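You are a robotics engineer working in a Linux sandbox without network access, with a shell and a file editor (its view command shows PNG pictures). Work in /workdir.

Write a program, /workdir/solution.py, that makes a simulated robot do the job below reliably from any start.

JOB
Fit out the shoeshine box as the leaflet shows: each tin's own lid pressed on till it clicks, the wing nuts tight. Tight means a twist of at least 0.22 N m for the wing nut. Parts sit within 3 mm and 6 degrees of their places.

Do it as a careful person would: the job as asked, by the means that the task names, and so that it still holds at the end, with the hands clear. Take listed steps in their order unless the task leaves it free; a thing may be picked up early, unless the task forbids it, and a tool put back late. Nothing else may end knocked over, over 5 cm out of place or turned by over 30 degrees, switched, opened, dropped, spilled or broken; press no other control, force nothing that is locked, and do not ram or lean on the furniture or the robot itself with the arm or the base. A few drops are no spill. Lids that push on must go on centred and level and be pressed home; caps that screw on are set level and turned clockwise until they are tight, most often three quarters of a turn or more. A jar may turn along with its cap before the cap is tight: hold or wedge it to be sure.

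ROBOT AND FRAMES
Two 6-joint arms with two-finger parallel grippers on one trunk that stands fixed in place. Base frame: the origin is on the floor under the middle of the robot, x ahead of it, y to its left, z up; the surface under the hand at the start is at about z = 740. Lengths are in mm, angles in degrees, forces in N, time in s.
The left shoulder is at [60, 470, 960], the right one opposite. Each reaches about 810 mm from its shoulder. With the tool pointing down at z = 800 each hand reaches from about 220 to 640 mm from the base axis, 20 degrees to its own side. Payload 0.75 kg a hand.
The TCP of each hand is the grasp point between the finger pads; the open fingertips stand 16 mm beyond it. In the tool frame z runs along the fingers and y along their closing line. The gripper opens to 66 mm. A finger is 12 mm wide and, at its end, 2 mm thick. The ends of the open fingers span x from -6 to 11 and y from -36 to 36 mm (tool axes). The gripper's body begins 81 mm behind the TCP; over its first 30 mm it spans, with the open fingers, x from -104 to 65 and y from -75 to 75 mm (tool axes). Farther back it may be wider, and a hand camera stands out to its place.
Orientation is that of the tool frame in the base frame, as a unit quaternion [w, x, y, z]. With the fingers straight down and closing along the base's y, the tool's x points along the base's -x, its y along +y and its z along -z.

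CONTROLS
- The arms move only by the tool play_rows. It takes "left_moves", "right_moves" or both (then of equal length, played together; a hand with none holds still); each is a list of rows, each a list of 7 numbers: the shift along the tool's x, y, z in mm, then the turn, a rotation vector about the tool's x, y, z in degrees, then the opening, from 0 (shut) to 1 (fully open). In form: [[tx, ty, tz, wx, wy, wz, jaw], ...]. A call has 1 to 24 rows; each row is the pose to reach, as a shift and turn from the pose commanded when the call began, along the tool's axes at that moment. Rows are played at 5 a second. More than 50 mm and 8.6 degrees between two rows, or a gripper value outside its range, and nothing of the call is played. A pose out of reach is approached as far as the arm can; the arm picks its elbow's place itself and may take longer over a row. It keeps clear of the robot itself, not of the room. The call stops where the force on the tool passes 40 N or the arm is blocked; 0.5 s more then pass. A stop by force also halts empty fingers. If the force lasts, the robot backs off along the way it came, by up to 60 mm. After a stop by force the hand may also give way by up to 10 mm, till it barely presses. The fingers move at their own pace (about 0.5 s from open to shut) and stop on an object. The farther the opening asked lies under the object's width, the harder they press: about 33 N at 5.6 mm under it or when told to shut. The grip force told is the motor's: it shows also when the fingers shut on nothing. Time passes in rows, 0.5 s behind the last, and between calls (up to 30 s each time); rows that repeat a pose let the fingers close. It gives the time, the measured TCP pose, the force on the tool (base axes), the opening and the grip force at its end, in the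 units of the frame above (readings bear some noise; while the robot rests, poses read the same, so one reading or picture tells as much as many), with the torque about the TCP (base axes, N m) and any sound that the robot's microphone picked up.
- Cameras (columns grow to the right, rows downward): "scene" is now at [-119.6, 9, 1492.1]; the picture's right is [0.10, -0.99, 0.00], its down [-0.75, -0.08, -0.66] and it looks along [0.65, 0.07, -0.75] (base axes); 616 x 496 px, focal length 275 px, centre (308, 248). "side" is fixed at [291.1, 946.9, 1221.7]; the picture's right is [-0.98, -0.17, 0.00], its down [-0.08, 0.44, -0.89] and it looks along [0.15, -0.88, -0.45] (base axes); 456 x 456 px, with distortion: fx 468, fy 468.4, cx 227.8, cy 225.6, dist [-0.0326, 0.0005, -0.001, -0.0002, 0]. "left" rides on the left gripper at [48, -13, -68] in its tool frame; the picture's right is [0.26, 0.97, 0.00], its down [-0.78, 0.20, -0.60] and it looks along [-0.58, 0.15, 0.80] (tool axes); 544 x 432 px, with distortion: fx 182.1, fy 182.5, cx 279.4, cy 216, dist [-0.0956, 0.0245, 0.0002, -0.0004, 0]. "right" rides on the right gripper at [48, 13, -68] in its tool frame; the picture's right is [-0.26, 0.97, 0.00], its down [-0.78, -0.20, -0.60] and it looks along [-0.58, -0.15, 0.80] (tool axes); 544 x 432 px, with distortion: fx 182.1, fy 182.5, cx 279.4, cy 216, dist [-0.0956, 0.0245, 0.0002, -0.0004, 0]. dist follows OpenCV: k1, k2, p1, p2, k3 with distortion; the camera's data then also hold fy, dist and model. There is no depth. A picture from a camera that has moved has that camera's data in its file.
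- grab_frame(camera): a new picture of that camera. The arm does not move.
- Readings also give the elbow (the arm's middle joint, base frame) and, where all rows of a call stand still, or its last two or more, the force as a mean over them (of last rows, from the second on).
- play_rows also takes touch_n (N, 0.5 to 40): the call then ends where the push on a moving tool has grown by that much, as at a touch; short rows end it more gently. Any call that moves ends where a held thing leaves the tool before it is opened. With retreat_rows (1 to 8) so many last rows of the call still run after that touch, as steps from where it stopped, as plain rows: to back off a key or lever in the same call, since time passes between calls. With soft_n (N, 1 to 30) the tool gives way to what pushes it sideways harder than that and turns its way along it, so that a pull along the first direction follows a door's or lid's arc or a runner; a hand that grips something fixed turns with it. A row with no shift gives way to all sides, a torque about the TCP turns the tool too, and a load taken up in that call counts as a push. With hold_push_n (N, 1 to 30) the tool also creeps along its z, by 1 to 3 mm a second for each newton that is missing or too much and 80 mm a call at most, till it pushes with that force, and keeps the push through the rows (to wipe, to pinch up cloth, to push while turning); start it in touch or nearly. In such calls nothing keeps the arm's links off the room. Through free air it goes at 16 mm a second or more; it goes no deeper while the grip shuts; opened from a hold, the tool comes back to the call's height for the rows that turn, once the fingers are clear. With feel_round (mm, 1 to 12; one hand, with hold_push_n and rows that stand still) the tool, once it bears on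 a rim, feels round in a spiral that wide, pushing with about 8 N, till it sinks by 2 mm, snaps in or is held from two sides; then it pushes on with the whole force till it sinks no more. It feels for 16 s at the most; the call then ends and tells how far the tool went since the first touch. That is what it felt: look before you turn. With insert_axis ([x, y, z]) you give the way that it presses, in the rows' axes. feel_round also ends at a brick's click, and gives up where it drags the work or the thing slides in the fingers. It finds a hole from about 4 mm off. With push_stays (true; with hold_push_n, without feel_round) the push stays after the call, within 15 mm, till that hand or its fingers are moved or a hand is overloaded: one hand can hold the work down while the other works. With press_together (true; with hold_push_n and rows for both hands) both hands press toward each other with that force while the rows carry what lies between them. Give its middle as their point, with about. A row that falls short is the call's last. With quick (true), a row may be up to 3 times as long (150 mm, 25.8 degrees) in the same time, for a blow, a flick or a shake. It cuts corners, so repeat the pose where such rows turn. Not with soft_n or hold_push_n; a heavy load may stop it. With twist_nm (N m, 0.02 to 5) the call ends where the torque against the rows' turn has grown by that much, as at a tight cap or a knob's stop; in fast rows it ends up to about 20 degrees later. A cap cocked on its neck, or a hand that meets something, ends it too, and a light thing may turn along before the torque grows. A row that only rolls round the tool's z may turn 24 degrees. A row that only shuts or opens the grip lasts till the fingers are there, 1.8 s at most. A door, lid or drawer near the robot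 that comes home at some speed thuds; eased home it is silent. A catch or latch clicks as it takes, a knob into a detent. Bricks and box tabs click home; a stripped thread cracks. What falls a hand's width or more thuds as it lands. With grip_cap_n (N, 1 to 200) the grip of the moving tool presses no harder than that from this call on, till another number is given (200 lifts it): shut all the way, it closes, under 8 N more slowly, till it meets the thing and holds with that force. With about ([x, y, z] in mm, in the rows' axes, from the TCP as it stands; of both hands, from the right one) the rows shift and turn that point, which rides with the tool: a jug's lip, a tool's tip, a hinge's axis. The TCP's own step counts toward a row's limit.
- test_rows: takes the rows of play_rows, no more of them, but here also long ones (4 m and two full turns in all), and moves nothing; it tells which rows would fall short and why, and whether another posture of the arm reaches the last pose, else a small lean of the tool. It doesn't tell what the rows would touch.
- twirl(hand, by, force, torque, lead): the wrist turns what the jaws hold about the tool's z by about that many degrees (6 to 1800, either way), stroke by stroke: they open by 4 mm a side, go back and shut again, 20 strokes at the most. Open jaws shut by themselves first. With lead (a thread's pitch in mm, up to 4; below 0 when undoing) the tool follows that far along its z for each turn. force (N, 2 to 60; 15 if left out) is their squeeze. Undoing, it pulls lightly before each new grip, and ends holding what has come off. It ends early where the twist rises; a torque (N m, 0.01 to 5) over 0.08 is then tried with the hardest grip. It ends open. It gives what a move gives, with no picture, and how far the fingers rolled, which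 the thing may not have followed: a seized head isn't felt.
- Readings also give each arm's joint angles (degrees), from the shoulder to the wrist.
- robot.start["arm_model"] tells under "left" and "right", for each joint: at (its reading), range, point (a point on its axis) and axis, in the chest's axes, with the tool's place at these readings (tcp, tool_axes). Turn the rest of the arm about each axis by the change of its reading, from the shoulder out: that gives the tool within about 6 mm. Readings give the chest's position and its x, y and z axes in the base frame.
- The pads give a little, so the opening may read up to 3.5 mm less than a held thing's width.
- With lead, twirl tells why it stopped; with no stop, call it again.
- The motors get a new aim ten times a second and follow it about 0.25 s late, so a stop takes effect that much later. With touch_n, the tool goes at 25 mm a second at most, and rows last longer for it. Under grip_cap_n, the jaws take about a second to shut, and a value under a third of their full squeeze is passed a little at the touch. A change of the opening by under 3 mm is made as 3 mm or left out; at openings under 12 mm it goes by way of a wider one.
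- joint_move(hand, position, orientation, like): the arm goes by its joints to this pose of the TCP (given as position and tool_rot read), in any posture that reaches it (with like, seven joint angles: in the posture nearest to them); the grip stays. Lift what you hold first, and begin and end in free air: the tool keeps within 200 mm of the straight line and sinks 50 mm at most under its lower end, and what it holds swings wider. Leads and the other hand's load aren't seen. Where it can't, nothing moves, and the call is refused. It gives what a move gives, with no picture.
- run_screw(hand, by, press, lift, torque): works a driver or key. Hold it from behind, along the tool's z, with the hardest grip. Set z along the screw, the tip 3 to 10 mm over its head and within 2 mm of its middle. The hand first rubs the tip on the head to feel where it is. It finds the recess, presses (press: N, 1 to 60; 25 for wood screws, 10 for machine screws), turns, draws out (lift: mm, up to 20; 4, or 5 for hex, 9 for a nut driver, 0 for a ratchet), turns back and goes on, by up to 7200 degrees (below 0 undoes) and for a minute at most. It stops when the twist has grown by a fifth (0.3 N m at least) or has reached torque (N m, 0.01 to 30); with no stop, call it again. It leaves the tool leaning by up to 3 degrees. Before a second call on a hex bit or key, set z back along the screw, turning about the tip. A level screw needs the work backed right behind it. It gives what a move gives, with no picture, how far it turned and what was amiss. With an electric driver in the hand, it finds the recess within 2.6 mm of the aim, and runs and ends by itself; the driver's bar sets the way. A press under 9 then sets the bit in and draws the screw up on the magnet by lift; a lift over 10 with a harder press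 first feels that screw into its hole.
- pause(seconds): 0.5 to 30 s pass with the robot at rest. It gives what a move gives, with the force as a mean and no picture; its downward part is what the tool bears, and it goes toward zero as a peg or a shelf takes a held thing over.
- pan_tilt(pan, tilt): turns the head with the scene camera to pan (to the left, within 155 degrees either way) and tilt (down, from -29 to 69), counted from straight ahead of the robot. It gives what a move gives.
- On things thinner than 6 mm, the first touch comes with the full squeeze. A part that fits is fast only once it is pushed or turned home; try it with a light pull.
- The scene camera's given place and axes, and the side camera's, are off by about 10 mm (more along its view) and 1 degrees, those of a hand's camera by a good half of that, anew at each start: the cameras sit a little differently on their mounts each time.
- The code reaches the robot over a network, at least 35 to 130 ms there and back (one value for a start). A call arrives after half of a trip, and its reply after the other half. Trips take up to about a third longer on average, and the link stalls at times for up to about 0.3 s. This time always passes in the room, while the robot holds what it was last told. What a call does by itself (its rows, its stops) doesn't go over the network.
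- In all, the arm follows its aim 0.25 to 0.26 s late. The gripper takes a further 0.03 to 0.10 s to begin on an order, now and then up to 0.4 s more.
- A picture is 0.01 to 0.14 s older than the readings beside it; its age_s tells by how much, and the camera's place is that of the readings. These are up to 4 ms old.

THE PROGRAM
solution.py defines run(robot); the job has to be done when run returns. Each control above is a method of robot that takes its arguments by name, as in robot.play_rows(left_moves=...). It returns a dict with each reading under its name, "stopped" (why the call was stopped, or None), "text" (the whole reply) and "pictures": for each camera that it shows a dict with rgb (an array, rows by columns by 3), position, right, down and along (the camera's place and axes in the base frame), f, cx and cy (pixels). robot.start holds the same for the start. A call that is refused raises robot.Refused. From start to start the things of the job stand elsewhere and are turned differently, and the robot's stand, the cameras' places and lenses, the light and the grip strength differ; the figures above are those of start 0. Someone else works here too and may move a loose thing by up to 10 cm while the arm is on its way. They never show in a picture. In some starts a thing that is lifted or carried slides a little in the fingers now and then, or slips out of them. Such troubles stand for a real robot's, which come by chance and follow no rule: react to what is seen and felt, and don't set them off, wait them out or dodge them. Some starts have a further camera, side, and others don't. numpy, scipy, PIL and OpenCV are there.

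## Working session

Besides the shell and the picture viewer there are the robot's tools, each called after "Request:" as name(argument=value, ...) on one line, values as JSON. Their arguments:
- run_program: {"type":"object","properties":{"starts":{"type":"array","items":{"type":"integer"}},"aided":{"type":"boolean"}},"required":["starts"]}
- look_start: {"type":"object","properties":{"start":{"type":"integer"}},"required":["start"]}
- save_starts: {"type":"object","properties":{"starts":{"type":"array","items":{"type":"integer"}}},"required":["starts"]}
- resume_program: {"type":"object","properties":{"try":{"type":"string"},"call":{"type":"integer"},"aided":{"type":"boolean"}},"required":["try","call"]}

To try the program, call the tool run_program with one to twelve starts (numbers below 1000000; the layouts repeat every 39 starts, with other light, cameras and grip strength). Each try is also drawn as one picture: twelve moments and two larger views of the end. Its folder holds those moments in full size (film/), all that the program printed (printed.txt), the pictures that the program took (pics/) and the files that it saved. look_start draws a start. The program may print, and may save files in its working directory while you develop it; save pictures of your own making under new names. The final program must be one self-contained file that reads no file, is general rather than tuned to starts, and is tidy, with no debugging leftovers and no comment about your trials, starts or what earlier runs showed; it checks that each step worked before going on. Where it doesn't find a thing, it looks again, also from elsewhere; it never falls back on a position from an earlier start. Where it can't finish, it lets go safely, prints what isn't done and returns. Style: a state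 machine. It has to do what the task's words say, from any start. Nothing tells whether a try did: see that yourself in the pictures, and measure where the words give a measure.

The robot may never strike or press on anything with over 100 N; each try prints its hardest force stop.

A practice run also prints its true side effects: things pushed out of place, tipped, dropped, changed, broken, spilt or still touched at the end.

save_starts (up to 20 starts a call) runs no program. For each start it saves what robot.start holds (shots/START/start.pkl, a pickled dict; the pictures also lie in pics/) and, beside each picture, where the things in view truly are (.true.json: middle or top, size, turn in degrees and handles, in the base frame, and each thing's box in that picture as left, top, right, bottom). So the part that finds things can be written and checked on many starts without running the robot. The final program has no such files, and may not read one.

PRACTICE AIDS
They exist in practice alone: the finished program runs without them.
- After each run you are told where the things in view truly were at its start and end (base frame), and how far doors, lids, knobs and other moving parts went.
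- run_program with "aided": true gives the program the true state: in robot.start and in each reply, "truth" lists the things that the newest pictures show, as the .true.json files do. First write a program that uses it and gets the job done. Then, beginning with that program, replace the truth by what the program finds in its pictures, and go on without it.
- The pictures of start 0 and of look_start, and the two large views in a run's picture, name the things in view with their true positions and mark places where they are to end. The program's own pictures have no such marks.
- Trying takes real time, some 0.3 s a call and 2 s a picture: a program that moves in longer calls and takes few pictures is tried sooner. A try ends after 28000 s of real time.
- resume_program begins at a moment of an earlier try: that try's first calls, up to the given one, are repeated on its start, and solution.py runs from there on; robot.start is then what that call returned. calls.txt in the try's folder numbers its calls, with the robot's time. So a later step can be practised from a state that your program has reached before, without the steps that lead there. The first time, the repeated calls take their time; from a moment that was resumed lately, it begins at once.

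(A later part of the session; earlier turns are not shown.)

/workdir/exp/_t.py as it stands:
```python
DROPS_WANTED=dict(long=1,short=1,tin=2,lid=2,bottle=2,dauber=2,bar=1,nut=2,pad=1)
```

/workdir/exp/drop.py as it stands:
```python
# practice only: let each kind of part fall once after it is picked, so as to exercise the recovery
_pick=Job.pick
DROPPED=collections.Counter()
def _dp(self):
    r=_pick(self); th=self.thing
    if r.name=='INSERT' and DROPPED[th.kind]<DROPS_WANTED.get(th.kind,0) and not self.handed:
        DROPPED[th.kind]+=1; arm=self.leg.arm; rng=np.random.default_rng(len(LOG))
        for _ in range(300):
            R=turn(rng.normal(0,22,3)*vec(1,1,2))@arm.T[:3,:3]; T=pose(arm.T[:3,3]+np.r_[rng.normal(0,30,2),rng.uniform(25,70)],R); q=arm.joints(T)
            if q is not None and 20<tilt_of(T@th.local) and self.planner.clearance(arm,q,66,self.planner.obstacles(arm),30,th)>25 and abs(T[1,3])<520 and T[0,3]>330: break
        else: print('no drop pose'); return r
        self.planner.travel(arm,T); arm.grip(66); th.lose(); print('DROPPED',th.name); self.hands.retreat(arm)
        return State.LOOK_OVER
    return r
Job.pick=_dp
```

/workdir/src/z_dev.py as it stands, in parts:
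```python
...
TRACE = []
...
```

Request:
run_program(starts=[144,145,146], aided=true)

```text
start 144: the program ran to its end; ended at 634 s after 218 calls; force stops 0; side effects: none; picture: runs/043_start144/film.png
truly, at the start (base frame, mm): shoeshine box middle [528.0, -31.0, 815.0], turned -90.0 degrees; long divider middle [447.0, -236.0, 764.0], turned 1.0 degrees; short divider middle [448.0, -278.0, 764.0], turned 1.0 degrees; short divider middle [449.0, -320.0, 764.0], turned 1.0 degrees; small black polish tin middle [561.0, 366.0, 751.0], turned 80.0 degrees; small brown polish tin middle [326.0, 201.0, 751.0], turned 129.0 degrees; small neutral polish tin middle [464.0, 189.0, 751.0], turned 76.0 degrees; blue-capped bottle middle [435.0, 343.0, 784.0], turned -93.0 degrees; red-capped bottle middle [542.0, 245.0, 784.0], turned 95.0 degrees; round dauber middle [288.0, -505.0, 782.0], turned -177.0 degrees; round dauber middle [719.0, -250.0, 782.0], turned 121.0 degrees; footrest bar middle [319.0, -23.0, 748.0], turned -94.0 degrees; rubber-topped foot pad middle [653.0, -396.0, 753.0], turned 80.0 degrees; black tin lid middle [398.0, 428.0, 745.0], turned -130.0 degrees; brown tin lid middle [609.0, 181.0, 745.0], turned 84.0 degrees; neutral tin lid middle [302.0, 348.0, 745.0], turned 159.0 degrees
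truly, at the end (base frame, mm): shoeshine box middle [469.0, -5.0, 815.0], turned -90.0 degrees; long divider middle [469.0, -5.0, 770.0], turned 90.0 degrees; short divider middle [441.0, -293.0, 764.0], turned 0.0 degrees; short divider middle [441.0, -330.0, 764.0], turned 0.0 degrees; small black polish tin middle [561.0, 366.0, 751.0], turned 80.0 degrees; small brown polish tin middle [326.0, 201.0, 751.0], turned 129.0 degrees; small neutral polish tin middle [445.0, 242.0, 751.0], turned 16.0 degrees; blue-capped bottle middle [435.0, 343.0, 784.0], turned -93.0 degrees; red-capped bottle middle [542.0, 245.0, 784.0], turned 95.0 degrees; round dauber middle [288.0, -505.0, 782.0], turned -177.0 degrees; round dauber middle [719.0, -250.0, 782.0], turned 121.0 degrees; footrest bar middle [319.0, -23.0, 748.0], turned -94.0 degrees; rubber-topped foot pad middle [653.0, -396.0, 753.0], turned 80.0 degrees; black tin lid middle [398.0, 428.0, 745.0], turned -130.0 degrees; brown tin lid middle [609.0, 181.0, 745.0], turned 84.0 degrees; neutral tin lid middle [302.0, 348.0, 745.0], turned 159.0 degrees
[81] DROPPED long divider
[190] TRACE: the short divider is not to be seen
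[215] SLIDE: no fingertip gets at the short divider
[216] SLIDE: no fingertip gets at the short divider
[217] SLIDE: no fingertip gets at the short divider
[218] not done: short, short, black tin, brown tin, neutral tin, black lid, brown lid, neutral lid, blue bottle, dauber, dauber, red bottle, bar, nut, nut, pad
[218] calls 219 real 706 cpu 315

start 145: the program ran to its end; ended at 419 s after 151 calls; force stops 0; side effects: none; picture: runs/043_start145/film.png
truly, at the start (base frame, mm): shoeshine box middle [510.0, 42.0, 815.0], turned -125.0 degrees; long divider middle [455.0, -170.0, 764.0], turned 0.0 degrees; short divider middle [455.0, -212.0, 764.0], turned 0.0 degrees; short divider middle [455.0, -254.0, 764.0], turned 0.0 degrees; small black polish tin middle [486.0, 389.0, 751.0], turned -42.0 degrees; small brown polish tin middle [564.0, 505.0, 751.0], turned 77.0 degrees; small neutral polish tin middle [536.0, 289.0, 751.0], turned -38.0 degrees; blue-capped bottle middle [451.0, 259.0, 784.0], turned -123.0 degrees; red-capped bottle middle [617.0, 266.0, 784.0], turned -29.0 degrees; round dauber middle [683.0, -278.0, 782.0], turned -176.0 degrees; round dauber middle [397.0, -430.0, 782.0], turned 94.0 degrees; footrest bar middle [292.0, 54.0, 748.0], turned -93.0 degrees; rubber-topped foot pad middle [395.0, -350.0, 760.0], turned 0.0 degrees; black tin lid middle [400.0, 498.0, 745.0], turned 15.0 degrees; brown tin lid middle [359.0, 342.0, 745.0], turned 166.0 degrees; neutral tin lid middle [319.0, 422.0, 745.0], turned -179.0 degrees
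truly, at the end (base frame, mm): 
[54] DROPPED long divider
[146] SLIDE: no fingertip gets at the short divider
[147] SLIDE: no fingertip gets at the short divider
[148] SLIDE: no fingertip gets at the short divider
[149] SLIDE: no fingertip gets at the short divider
[150] SLIDE: no fingertip gets at the short divider
[151] not done: short, short, black tin, brown tin, neutral tin, black lid, brown lid, neutral lid, blue bottle, dauber, dauber, red bottle, bar, nut, nut, pad
[151] calls 152 real 475 cpu 184

start 146: the program ran to its end; ended at 801 s after 275 calls; force stops 5, the hardest at 40 N; side effects: none; picture: runs/043_start146/film.png
truly, at the start (base frame, mm): shoeshine box middle [447.0, 59.0, 815.0], turned -88.0 degrees; long divider middle [455.0, -170.0, 764.0], turned 0.0 degrees; short divider middle [455.0, -212.0, 764.0], turned 0.0 degrees; short divider middle [455.0, -254.0, 764.0], turned 0.0 degrees; small black polish tin middle [419.0, 386.0, 751.0], turned -76.0 degrees; small brown polish tin middle [510.0, 397.0, 751.0], turned -14.0 degrees; small neutral polish tin middle [436.0, 295.0, 751.0], turned -165.0 degrees; blue-capped bottle middle [669.0, 321.0, 784.0], turned -118.0 degrees; red-capped bottle middle [586.0, 341.0, 784.0], turned -6.0 degrees; round dauber middle [676.0, -261.0, 782.0], turned 114.0 degrees; round dauber middle [586.0, 8.0, 782.0], turned -12.0 degrees; footrest bar middle [293.0, 31.0, 748.0], turned -84.0 degrees; rubber-topped foot pad middle [371.0, -445.0, 753.0], turned 11.0 degrees; black tin lid middle [618.0, 443.0, 745.0], turned -43.0 degrees; brown tin lid middle [614.0, 149.0, 745.0], turned -53.0 degrees; neutral tin lid middle [310.0, 425.0, 745.0], turned -59.0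 degrees
truly, at the end (base frame, mm): shoeshine box middle [446.0, 59.0, 815.0], turned -88.0 degrees; long divider middle [446.0, 59.0, 770.0], turned -88.0 degrees; short divider middle [445.0, 105.0, 770.0], turned 2.0 degrees; short divider middle [464.0, -251.0, 764.0], turned 0.0 degrees; small black polish tin middle [419.0, 386.0, 751.0], turned -76.0 degrees; small brown polish tin middle [510.0, 397.0, 751.0], turned -14.0 degrees; small neutral polish tin middle [436.0, 295.0, 751.0], turned -165.0 degrees; blue-capped bottle middle [669.0, 321.0, 784.0], turned -118.0 degrees; red-capped bottle middle [586.0, 341.0, 784.0], turned -6.0 degrees; round dauber middle [676.0, -261.0, 782.0], turned 114.0 degrees; round dauber middle [586.0, 8.0, 782.0], turned -12.0 degrees; footrest bar middle [293.0, 31.0, 748.0], turned -84.0 degrees; rubber-topped foot pad middle [371.0, -445.0, 753.0], turned 11.0 degrees; black tin lid middle [618.0, 443.0, 745.0], turned -43.0 degrees; brown tin lid middle [614.0, 149.0, 745.0], turned -53.0 degrees; neutral tin lid middle [310.0, 425.0, 745.0], turned -59.0 degrees
[32] DROPPED long divider
[62] PICK: the right hand has no proper hold
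[137] DROPPED short divider
[165] TRACE: the short divider is not to be seen
[245] SEARCH: a part is missing
[259] PLAN: there is no way to bring the short divider
[272] SLIDE: no fingertip gets at the short divider
[273] SLIDE: no fingertip gets at the short divider
[274] SLIDE: no fingertip gets at the short divider
[275] not done: short, black tin, brown tin, neutral tin, black lid, brown lid, neutral lid, blue bottle, dauber, dauber, red bottle, bar, nut, nut, pad
[275] calls 276 real 908 cpu 366
```

```bash
cd /workdir
for r in 043_start144 043_start145; do echo $r; grep "==\|>>>\|locate\|refind" runs/$r/trace.txt | sed -n '/DROPPED/,$p' | grep -v "LOOK_OVER -> PLAN $\|PLAN -> TRACE\|TRACE -> LOOK" | head -34 | cut -c1-210; done
```

```text
043_start144
>>> DROPPED long divider
== [70-82] t146 cpu0 PICK -> LOOK_OVER 
== [82-84] t150 cpu0 LOOK_OVER -> PLAN missing ['long divider', 'short divider']
[87]   locate long divider 2 merit 1.04 (384.2 -239.9 742.2) tilt 90 yaw -80 (3, 3, 0.7, 2, 2, 5) cpu 2 true [([371.0, -231.0, 758.0], 89)]
[89]   locate long divider 3 merit 1.20 (380.6 -234.6 758.6) tilt 88 yaw -78 (5, 5, 5, 10, 10, 10) cpu 29 true [([371.0, -231.0, 758.0], 89)]
== [89-91] t191 cpu0 LOOK_OVER -> PLAN missing ['short divider']
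[94]   locate short divider 2 merit 0.80 (554.4 156.5 742.0) tilt 90 yaw 97 (3, 3, 0.7, 2, 2, 5) cpu 1 true [([448.0, -280.0, 764.0], 12), ([449.0, -320.0, 764.0], 0)]
[98]   locate short divider 3 merit 1.06 (433.8 -221.1 750.8) tilt 120 yaw -80 (5, 5, 5, 10, 10, 10) cpu 18 true [([448.0, -280.0, 764.0], 12), ([449.0, -320.0, 764.0], 0)]
[102]   locate short divider 4 merit 0.91 (422.9 -221.1 755.2) tilt 56 yaw 107 (5, 5, 5, 10, 10, 10) cpu 26 true [([448.0, -280.0, 764.0], 12), ([449.0, -320.0, 764.0], 0)]
[104]   locate short divider 5 merit 0.98 (458.2 -285.6 763.5) tilt 175 yaw 88 (5, 5, 5, 10, 10, 10) cpu 31 true [([448.0, -280.0, 764.0], 12), ([449.0, -320.0, 764.0], 0)]
== [106-106] t300 cpu0 PLAN -> APPROACH long divider at (376.6 -216.9 758.2) -> None right cost 2.4 lean 90 drop None
== [106-108] t304 cpu0 APPROACH -> PICK 
== [108-117] t313 cpu0 PICK -> PLAN 
== [117-117] t313 cpu0 PLAN -> HAND_OVER 
== [117-134] t340 cpu1 HAND_OVER -> PLAN 
== [134-134] t340 cpu0 PLAN -> INSERT 
== [134-160] t381 cpu4 INSERT -> VERIFY 
== [160-161] t381 cpu1 VERIFY -> CHECK (0.2 0.1 0.3) true in box (0.0 0.0 12.0) tilt 0
== [161-161] t381 cpu0 CHECK -> LOOK_OVER 
== [164-164] t389 cpu0 PLAN -> SLIDE 
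== [164-174] t406 cpu0 SLIDE -> LOOK_OVER 
== [174-176] t410 cpu0 LOOK_OVER -> PLAN missing ['short divider', 'short divider']
[179]   locate short divider 2 merit 1.05 (451.2 -340.0 742.0) tilt 90 yaw -90 (3, 3, 0.7, 2, 2, 5) cpu 1 true [([441.0, -294.0, 764.0], 12), ([441.0, -334.0, 764.0], 0)]
[181]   locate short divider 3 merit 1.03 (450.9 -336.7 763.5) tilt 2 yaw -86 (5, 5, 5, 10, 10, 10) cpu 17 true [([441.0, -294.0, 764.0], 12), ([441.0, -334.0, 764.0], 0)]
[184]   locate short divider 4 merit 0.68 (496.5 -347.8 742.0) tilt 90 yaw -168 (3, 3, 0.7, 2, 2, 5) cpu 27 true [([441.0, -294.0, 764.0], 12), ([441.0, -334.0, 764.0], 0)]
[187]   locate short divider 5 merit 0.89 (450.8 -352.1 769.9) tilt 49 yaw 90 (5, 5, 5, 10, 10, 10) cpu 30 true [([441.0, -294.0, 764.0], 12), ([441.0, -334.0, 764.0], 0)]
[190]   locate short divider 6 merit 0.83 (442.9 -351.7 764.4) tilt 150 yaw -85 (5, 5, 5, 10, 10, 10) cpu 35 true [([441.0, -294.0, 764.0], 12), ([441.0, -334.0, 764.0], 0)]
>>> TRACE: the short divider is not to be seen
== [176-190] t516 cpu111 TRACE -> RECOVER 
== [190-190] t516 cpu0 RECOVER -> LOOK_OVER 
[192]   refind [('short divider', False)]
== [190-192] t550 cpu0 LOOK_OVER -> PLAN missing ['short divider', 'short divider']
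[195]   locate short divider 2 merit 0.85 (449.7 -368.2 742.0) tilt 90 yaw -93 (3, 3, 0.7, 2, 2, 5) cpu 1 true [([441.0, -294.0, 764.0], 12), ([441.0, -334.0, 764.0], 0)]
[197]   locate short divider 3 merit 1.06 (450.8 -347.9 762.2) tilt 151 yaw -83 (5, 5, 5, 10, 10, 10) cpu 16 true [([441.0, -294.0, 764.0], 12), ([441.0, -334.0, 764.0], 0)]
043_start145
>>> DROPPED long divider
== [46-55] t112 cpu0 PICK -> LOOK_OVER 
== [55-57] t117 cpu0 LOOK_OVER -> PLAN missing ['long divider']
[60]   locate long divider 2 merit 0.68 (497.3 -157.2 742.0) tilt 90 yaw 128 (3, 3, 0.7, 2, 2, 5) cpu 2 true [([480.0, -177.0, 773.0], 101)]
[63]   locate long divider 3 merit 1.12 (484.3 -181.6 773.3) tilt 80 yaw -44 (5, 5, 5, 10, 10, 10) cpu 32 true [([480.0, -177.0, 773.0], 101)]
== [65-65] t167 cpu0 PLAN -> APPROACH long divider at (472.6 -168.5 771.0) -> None right cost 3.7 lean 90 drop None
== [65-67] t171 cpu0 APPROACH -> PICK 
== [67-76] t181 cpu0 PICK -> PLAN 
== [76-76] t181 cpu0 PLAN -> HAND_OVER 
== [76-94] t212 cpu2 HAND_OVER -> PLAN 
== [94-94] t212 cpu0 PLAN -> INSERT 
== [94-124] t262 cpu4 INSERT -> VERIFY 
== [124-125] t262 cpu1 VERIFY -> CHECK (0.2 0.0 0.1) true in box (-1.0 1.0 12.0) tilt 180
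== [125-125] t262 cpu0 CHECK -> LOOK_OVER 
== [125-128] t268 cpu0 LOOK_OVER -> PLAN missing ['short divider']
[131]   locate short divider 2 merit 0.80 (551.0 -16.0 742.0) tilt 90 yaw -170 (3, 3, 0.7, 2, 2, 5) cpu 1 true [([455.0, -214.0, 764.0], 8), ([455.0, -254.0, 764.0], 0)]
[135]   locate short divider 3 merit 1.04 (461.3 -218.8 764.2) tilt 1 yaw -82 (5, 5, 5, 10, 10, 10) cpu 18 true [([455.0, -214.0, 764.0], 8), ([455.0, -254.0, 764.0], 0)]
[140]   locate short divider 4 merit 0.96 (459.7 -219.9 764.3) tilt 179 yaw -92 (5, 5, 5, 10, 10, 10) cpu 22 true [([455.0, -214.0, 764.0], 8), ([455.0, -254.0, 764.0], 0)]
[142]   locate short divider 5 merit 1.03 (382.1 -334.7 759.2) tilt 88 yaw 90 (5, 5, 5, 10, 10, 10) cpu 27 true [([455.0, -214.0, 764.0], 8), ([455.0, -254.0, 764.0], 0)]
[144]   locate short divider 6 merit 1.04 (383.8 -335.2 760.3) tilt 89 yaw 90 (5, 5, 5, 10, 10, 10) cpu 31 true [([455.0, -214.0, 764.0], 8), ([455.0, -254.0, 764.0], 0)]
== [146-146] t407 cpu1 PLAN -> SLIDE 
>>> SLIDE: no fingertip gets at the short divider
== [146-146] t407 cpu2 SLIDE -> RECOVER (380.6 -352.4 759.7) true [455.0, -254.0, 764.0] yaw 0.0 tilt 0
== [146-146] t407 cpu0 RECOVER -> LOOK_OVER 
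== [147-147] t407 cpu1 PLAN -> SLIDE 
>>> SLIDE: no fingertip gets at the short divider
== [147-147] t407 cpu2 SLIDE -> RECOVER (380.6 -352.4 759.7) true [455.0, -254.0, 764.0] yaw 0.0 tilt 0
== [147-147] t407 cpu0 RECOVER -> LOOK_OVER 
== [148-148] t407 cpu1 PLAN -> SLIDE 
>>> SLIDE: no fingertip gets at the short divider
== [148-148] t407 cpu2 SLIDE -> RECOVER (380.6 -352.4 759.7) true [455.0, -254.0, 764.0] yaw 0.0 tilt 0
== [148-148] t407 cpu0 RECOVER -> LOOK_OVER 
== [149-149] t407 cpu1 PLAN -> SLIDE 
>>> SLIDE: no fingertip gets at the short divider
```

```bash
cd /workdir && for r in 043_start146; do echo $r; grep "==\|>>>\|locate\|refind\|!!" runs/$r/trace.txt | sed -n '/DROPPED/,$p' | grep -v "LOOK_OVER -> PLAN $\|PLAN -> TRACE\|TRACE -> LOOK" | head -58 | cut -c1-210; done
```

```text
043_start146
>>> DROPPED long divider
== [23-33] t78 cpu0 PICK -> LOOK_OVER 
== [33-35] t82 cpu0 LOOK_OVER -> PLAN missing ['long divider']
[38]   locate long divider 2 merit 0.68 (361.0 -204.9 742.3) tilt 91 yaw -171 (3, 3, 0.7, 2, 2, 5) cpu 2 true [([348.0, -201.0, 760.0], 90)]
[41]   locate long divider 3 merit 1.11 (352.0 -202.5 760.6) tilt 89 yaw -171 (5, 5, 5, 10, 10, 10) cpu 29 true [([348.0, -201.0, 760.0], 90)]
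[43]   locate long divider 4 merit 1.24 (351.6 -202.4 760.9) tilt 91 yaw 9 (5, 5, 5, 10, 10, 10) cpu 42 true [([348.0, -201.0, 760.0], 90)]
== [45-45] t165 cpu0 PLAN -> APPROACH long divider at (334.0 -205.4 761.3) -> None right cost 2.8 lean 90 drop None
== [45-47] t170 cpu0 APPROACH -> PICK 
[52]    !! play_rows stopped in row 3 (right hand): the force on the tool passed its limit at 40 N (the readings are from after the stop); the commanded pose is now the measured one ['stopped in row 3 (right ha
[55]    !! play_rows stopped in row 3 (right hand): the force on the tool passed its limit at 40 N (the readings are from after the stop); the commanded pose is now the measured one ['stopped in row 3 (right ha
[57]    !! play_rows stopped in row 4 (right hand): the force on the tool passed its limit at 40 N (the readings are from after the stop); the commanded pose is now the measured one ['stopped in row 4 (right ha
[60]    !! play_rows stopped in row 3 (right hand): the force on the tool passed its limit at 40 N (the readings are from after the stop); the commanded pose is now the measured one ['stopped in row 3 (right ha
[61]    !! play_rows stopped in row 15 (right hand): the force on the tool passed its limit at 40 N (the readings are from after the stop); the commanded pose is now the measured one ['stopped in row 15 (right 
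>>> PICK: the right hand has no proper hold
== [47-62] t191 cpu0 PICK -> RECOVER 
== [62-64] t194 cpu0 RECOVER -> LOOK_OVER 
== [66-66] t198 cpu0 PLAN -> APPROACH long divider at (334.1 -205.4 761.2) -> None right cost 2.8 lean 90 drop None
== [66-68] t202 cpu0 APPROACH -> PICK 
== [68-79] t213 cpu0 PICK -> PLAN 
== [79-79] t213 cpu0 PLAN -> HAND_OVER 
== [79-95] t238 cpu1 HAND_OVER -> PLAN 
== [95-95] t238 cpu0 PLAN -> INSERT 
== [95-122] t285 cpu3 INSERT -> VERIFY 
== [122-123] t285 cpu0 VERIFY -> CHECK (0.7 0.1 0.1) true in box (-0.0 -1.0 12.0) tilt 0
== [123-123] t285 cpu0 CHECK -> LOOK_OVER 
== [126-126] t291 cpu0 PLAN -> APPROACH short divider at (458.9 -212.9 746.0) -> box right cost 1.6 lean 20 drop 0
== [126-129] t300 cpu0 APPROACH -> PICK 
>>> DROPPED short divider
== [129-138] t312 cpu0 PICK -> LOOK_OVER 
== [138-140] t317 cpu0 LOOK_OVER -> PLAN missing ['short divider']
[143]   locate short divider 2 merit 0.87 (459.0 -312.5 742.0) tilt 90 yaw 43 (3, 3, 0.7, 2, 2, 5) cpu 2 true [([419.0, -266.0, 780.0], 97), ([464.0, -251.0, 764.0], 12)]
[145]   locate short divider 3 merit 1.00 (423.2 -266.5 781.7) tilt 88 yaw -149 (5, 5, 5, 10, 10, 10) cpu 20 true [([419.0, -266.0, 780.0], 97), ([464.0, -251.0, 764.0], 12)]
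[147]   locate short divider 4 merit 1.04 (422.5 -266.6 780.6) tilt 96 yaw -150 (5, 5, 5, 10, 10, 10) cpu 30 true [([419.0, -266.0, 780.0], 97), ([464.0, -251.0, 764.0], 12)]
== [147-149] t385 cpu0 LOOK_OVER -> PLAN missing ['short divider']
[152]   locate short divider 2 merit 0.79 (550.8 -42.1 742.0) tilt 90 yaw 167 (3, 3, 0.7, 2, 2, 5) cpu 1 true [([419.0, -266.0, 780.0], 97), ([464.0, -251.0, 764.0], 12)]
[156]   locate short divider 3 merit 0.80 (454.6 -380.0 739.0) tilt 90 yaw 97 (5, 5, 5, 10, 10, 10) cpu 15 true [([419.0, -266.0, 780.0], 97), ([464.0, -251.0, 764.0], 12)]
[160]   locate short divider 4 merit 0.98 (464.0 -169.6 742.9) tilt 97 yaw -89 (5, 5, 5, 10, 10, 10) cpu 26 true [([419.0, -266.0, 780.0], 97), ([464.0, -251.0, 764.0], 12)]
[163]   locate short divider 5 merit 0.89 (462.4 -168.8 743.5) tilt 93 yaw -89 (5, 5, 5, 10, 10, 10) cpu 35 true [([419.0, -266.0, 780.0], 97), ([464.0, -251.0, 764.0], 12)]
[165]   locate short divider 6 merit 0.79 (465.9 223.4 742.0) tilt 90 yaw 103 (3, 3, 0.7, 2, 2, 5) cpu 38 true [([419.0, -266.0, 780.0], 97), ([464.0, -251.0, 764.0], 12)]
>>> TRACE: the short divider is not to be seen
== [149-165] t495 cpu116 TRACE -> RECOVER 
== [165-165] t495 cpu0 RECOVER -> LOOK_OVER 
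[167]   refind [('short divider', False)]
== [165-167] t529 cpu0 LOOK_OVER -> PLAN missing ['short divider']
== [167-167] t529 cpu0 PLAN -> APPROACH short divider at (438.3 -257.7 782.7) -> None right cost 1.5 lean 90 drop None
== [167-169] t535 cpu0 APPROACH -> PICK 
== [169-177] t544 cpu0 PICK -> PLAN 
== [177-177] t544 cpu0 PLAN -> HAND_OVER 
== [177-194] t570 cpu1 HAND_OVER -> PLAN 
== [194-194] t570 cpu0 PLAN -> INSERT 
== [194-222] t623 cpu7 INSERT -> VERIFY 
== [222-223] t623 cpu1 VERIFY -> CHECK (0.4 0.0 0.0) true in box (-46.0 0.6 12.0) tilt 0
== [223-223] t623 cpu0 CHECK -> LOOK_OVER 
[226]   refind [('short divider', False)]
== [223-226] t630 cpu0 LOOK_OVER -> PLAN missing ['short divider']
== [226-226] t630 cpu0 PLAN -> SEARCH 
[245]   refind [('short divider', False)]
[245]   locate short divider 9 merit 1.03 (542.5 -0.5 742.0) tilt 90 yaw -178 (3, 3, 0.7, 2, 2, 5) cpu 4 true [([445.0, 105.0, 770.0], 0), ([464.0, -251.0, 764.0], 12)]
```

```bash
cd /workdir && ls && wc -l src/*.py exp/*.py
```

```text
__pycache__
build.sh
dev.py
exp
pics
py
rs.sh
runs
shots
solution.py
src
src_bak10
src_bak11
src_bak9
start0
tmp
tr.sh
   165 src/a_geo.py
   313 src/b_vision.py
    93 src/c_filter.py
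   255 src/d_shapes.py
   225 src/d_skins.py
   402 src/e_cell.py
   313 src/f_plan.py
   205 src/g_find.py
   265 src/h_layout.py
   478 src/i_hands.py
   363 src/j_job.py
    78 src/z_dev.py
     1 exp/_rs.py
     1 exp/_t.py
    86 exp/dbg.py
    15 exp/drop.py
    10 exp/dv.py
    22 exp/e1.py
    23 exp/e10.py
    19 exp/e11.py
    28 exp/e12.py
    30 exp/e13.py
    12 exp/e14.py
    13 exp/e15.py
    37 exp/e2.py
     9 exp/e3.py
    24 exp/e30.py
    11 exp/e31.py
    32 exp/e4.py
    19 exp/e5.py
    11 exp/e6.py
    20 exp/e7.py
    38 exp/e8.py
    31 exp/e9.py
     1 exp/full.py
    42 exp/lib0.py
    52 exp/lib1.py
    27 exp/n1.py
     3 exp/rs.py
  3772 total
```

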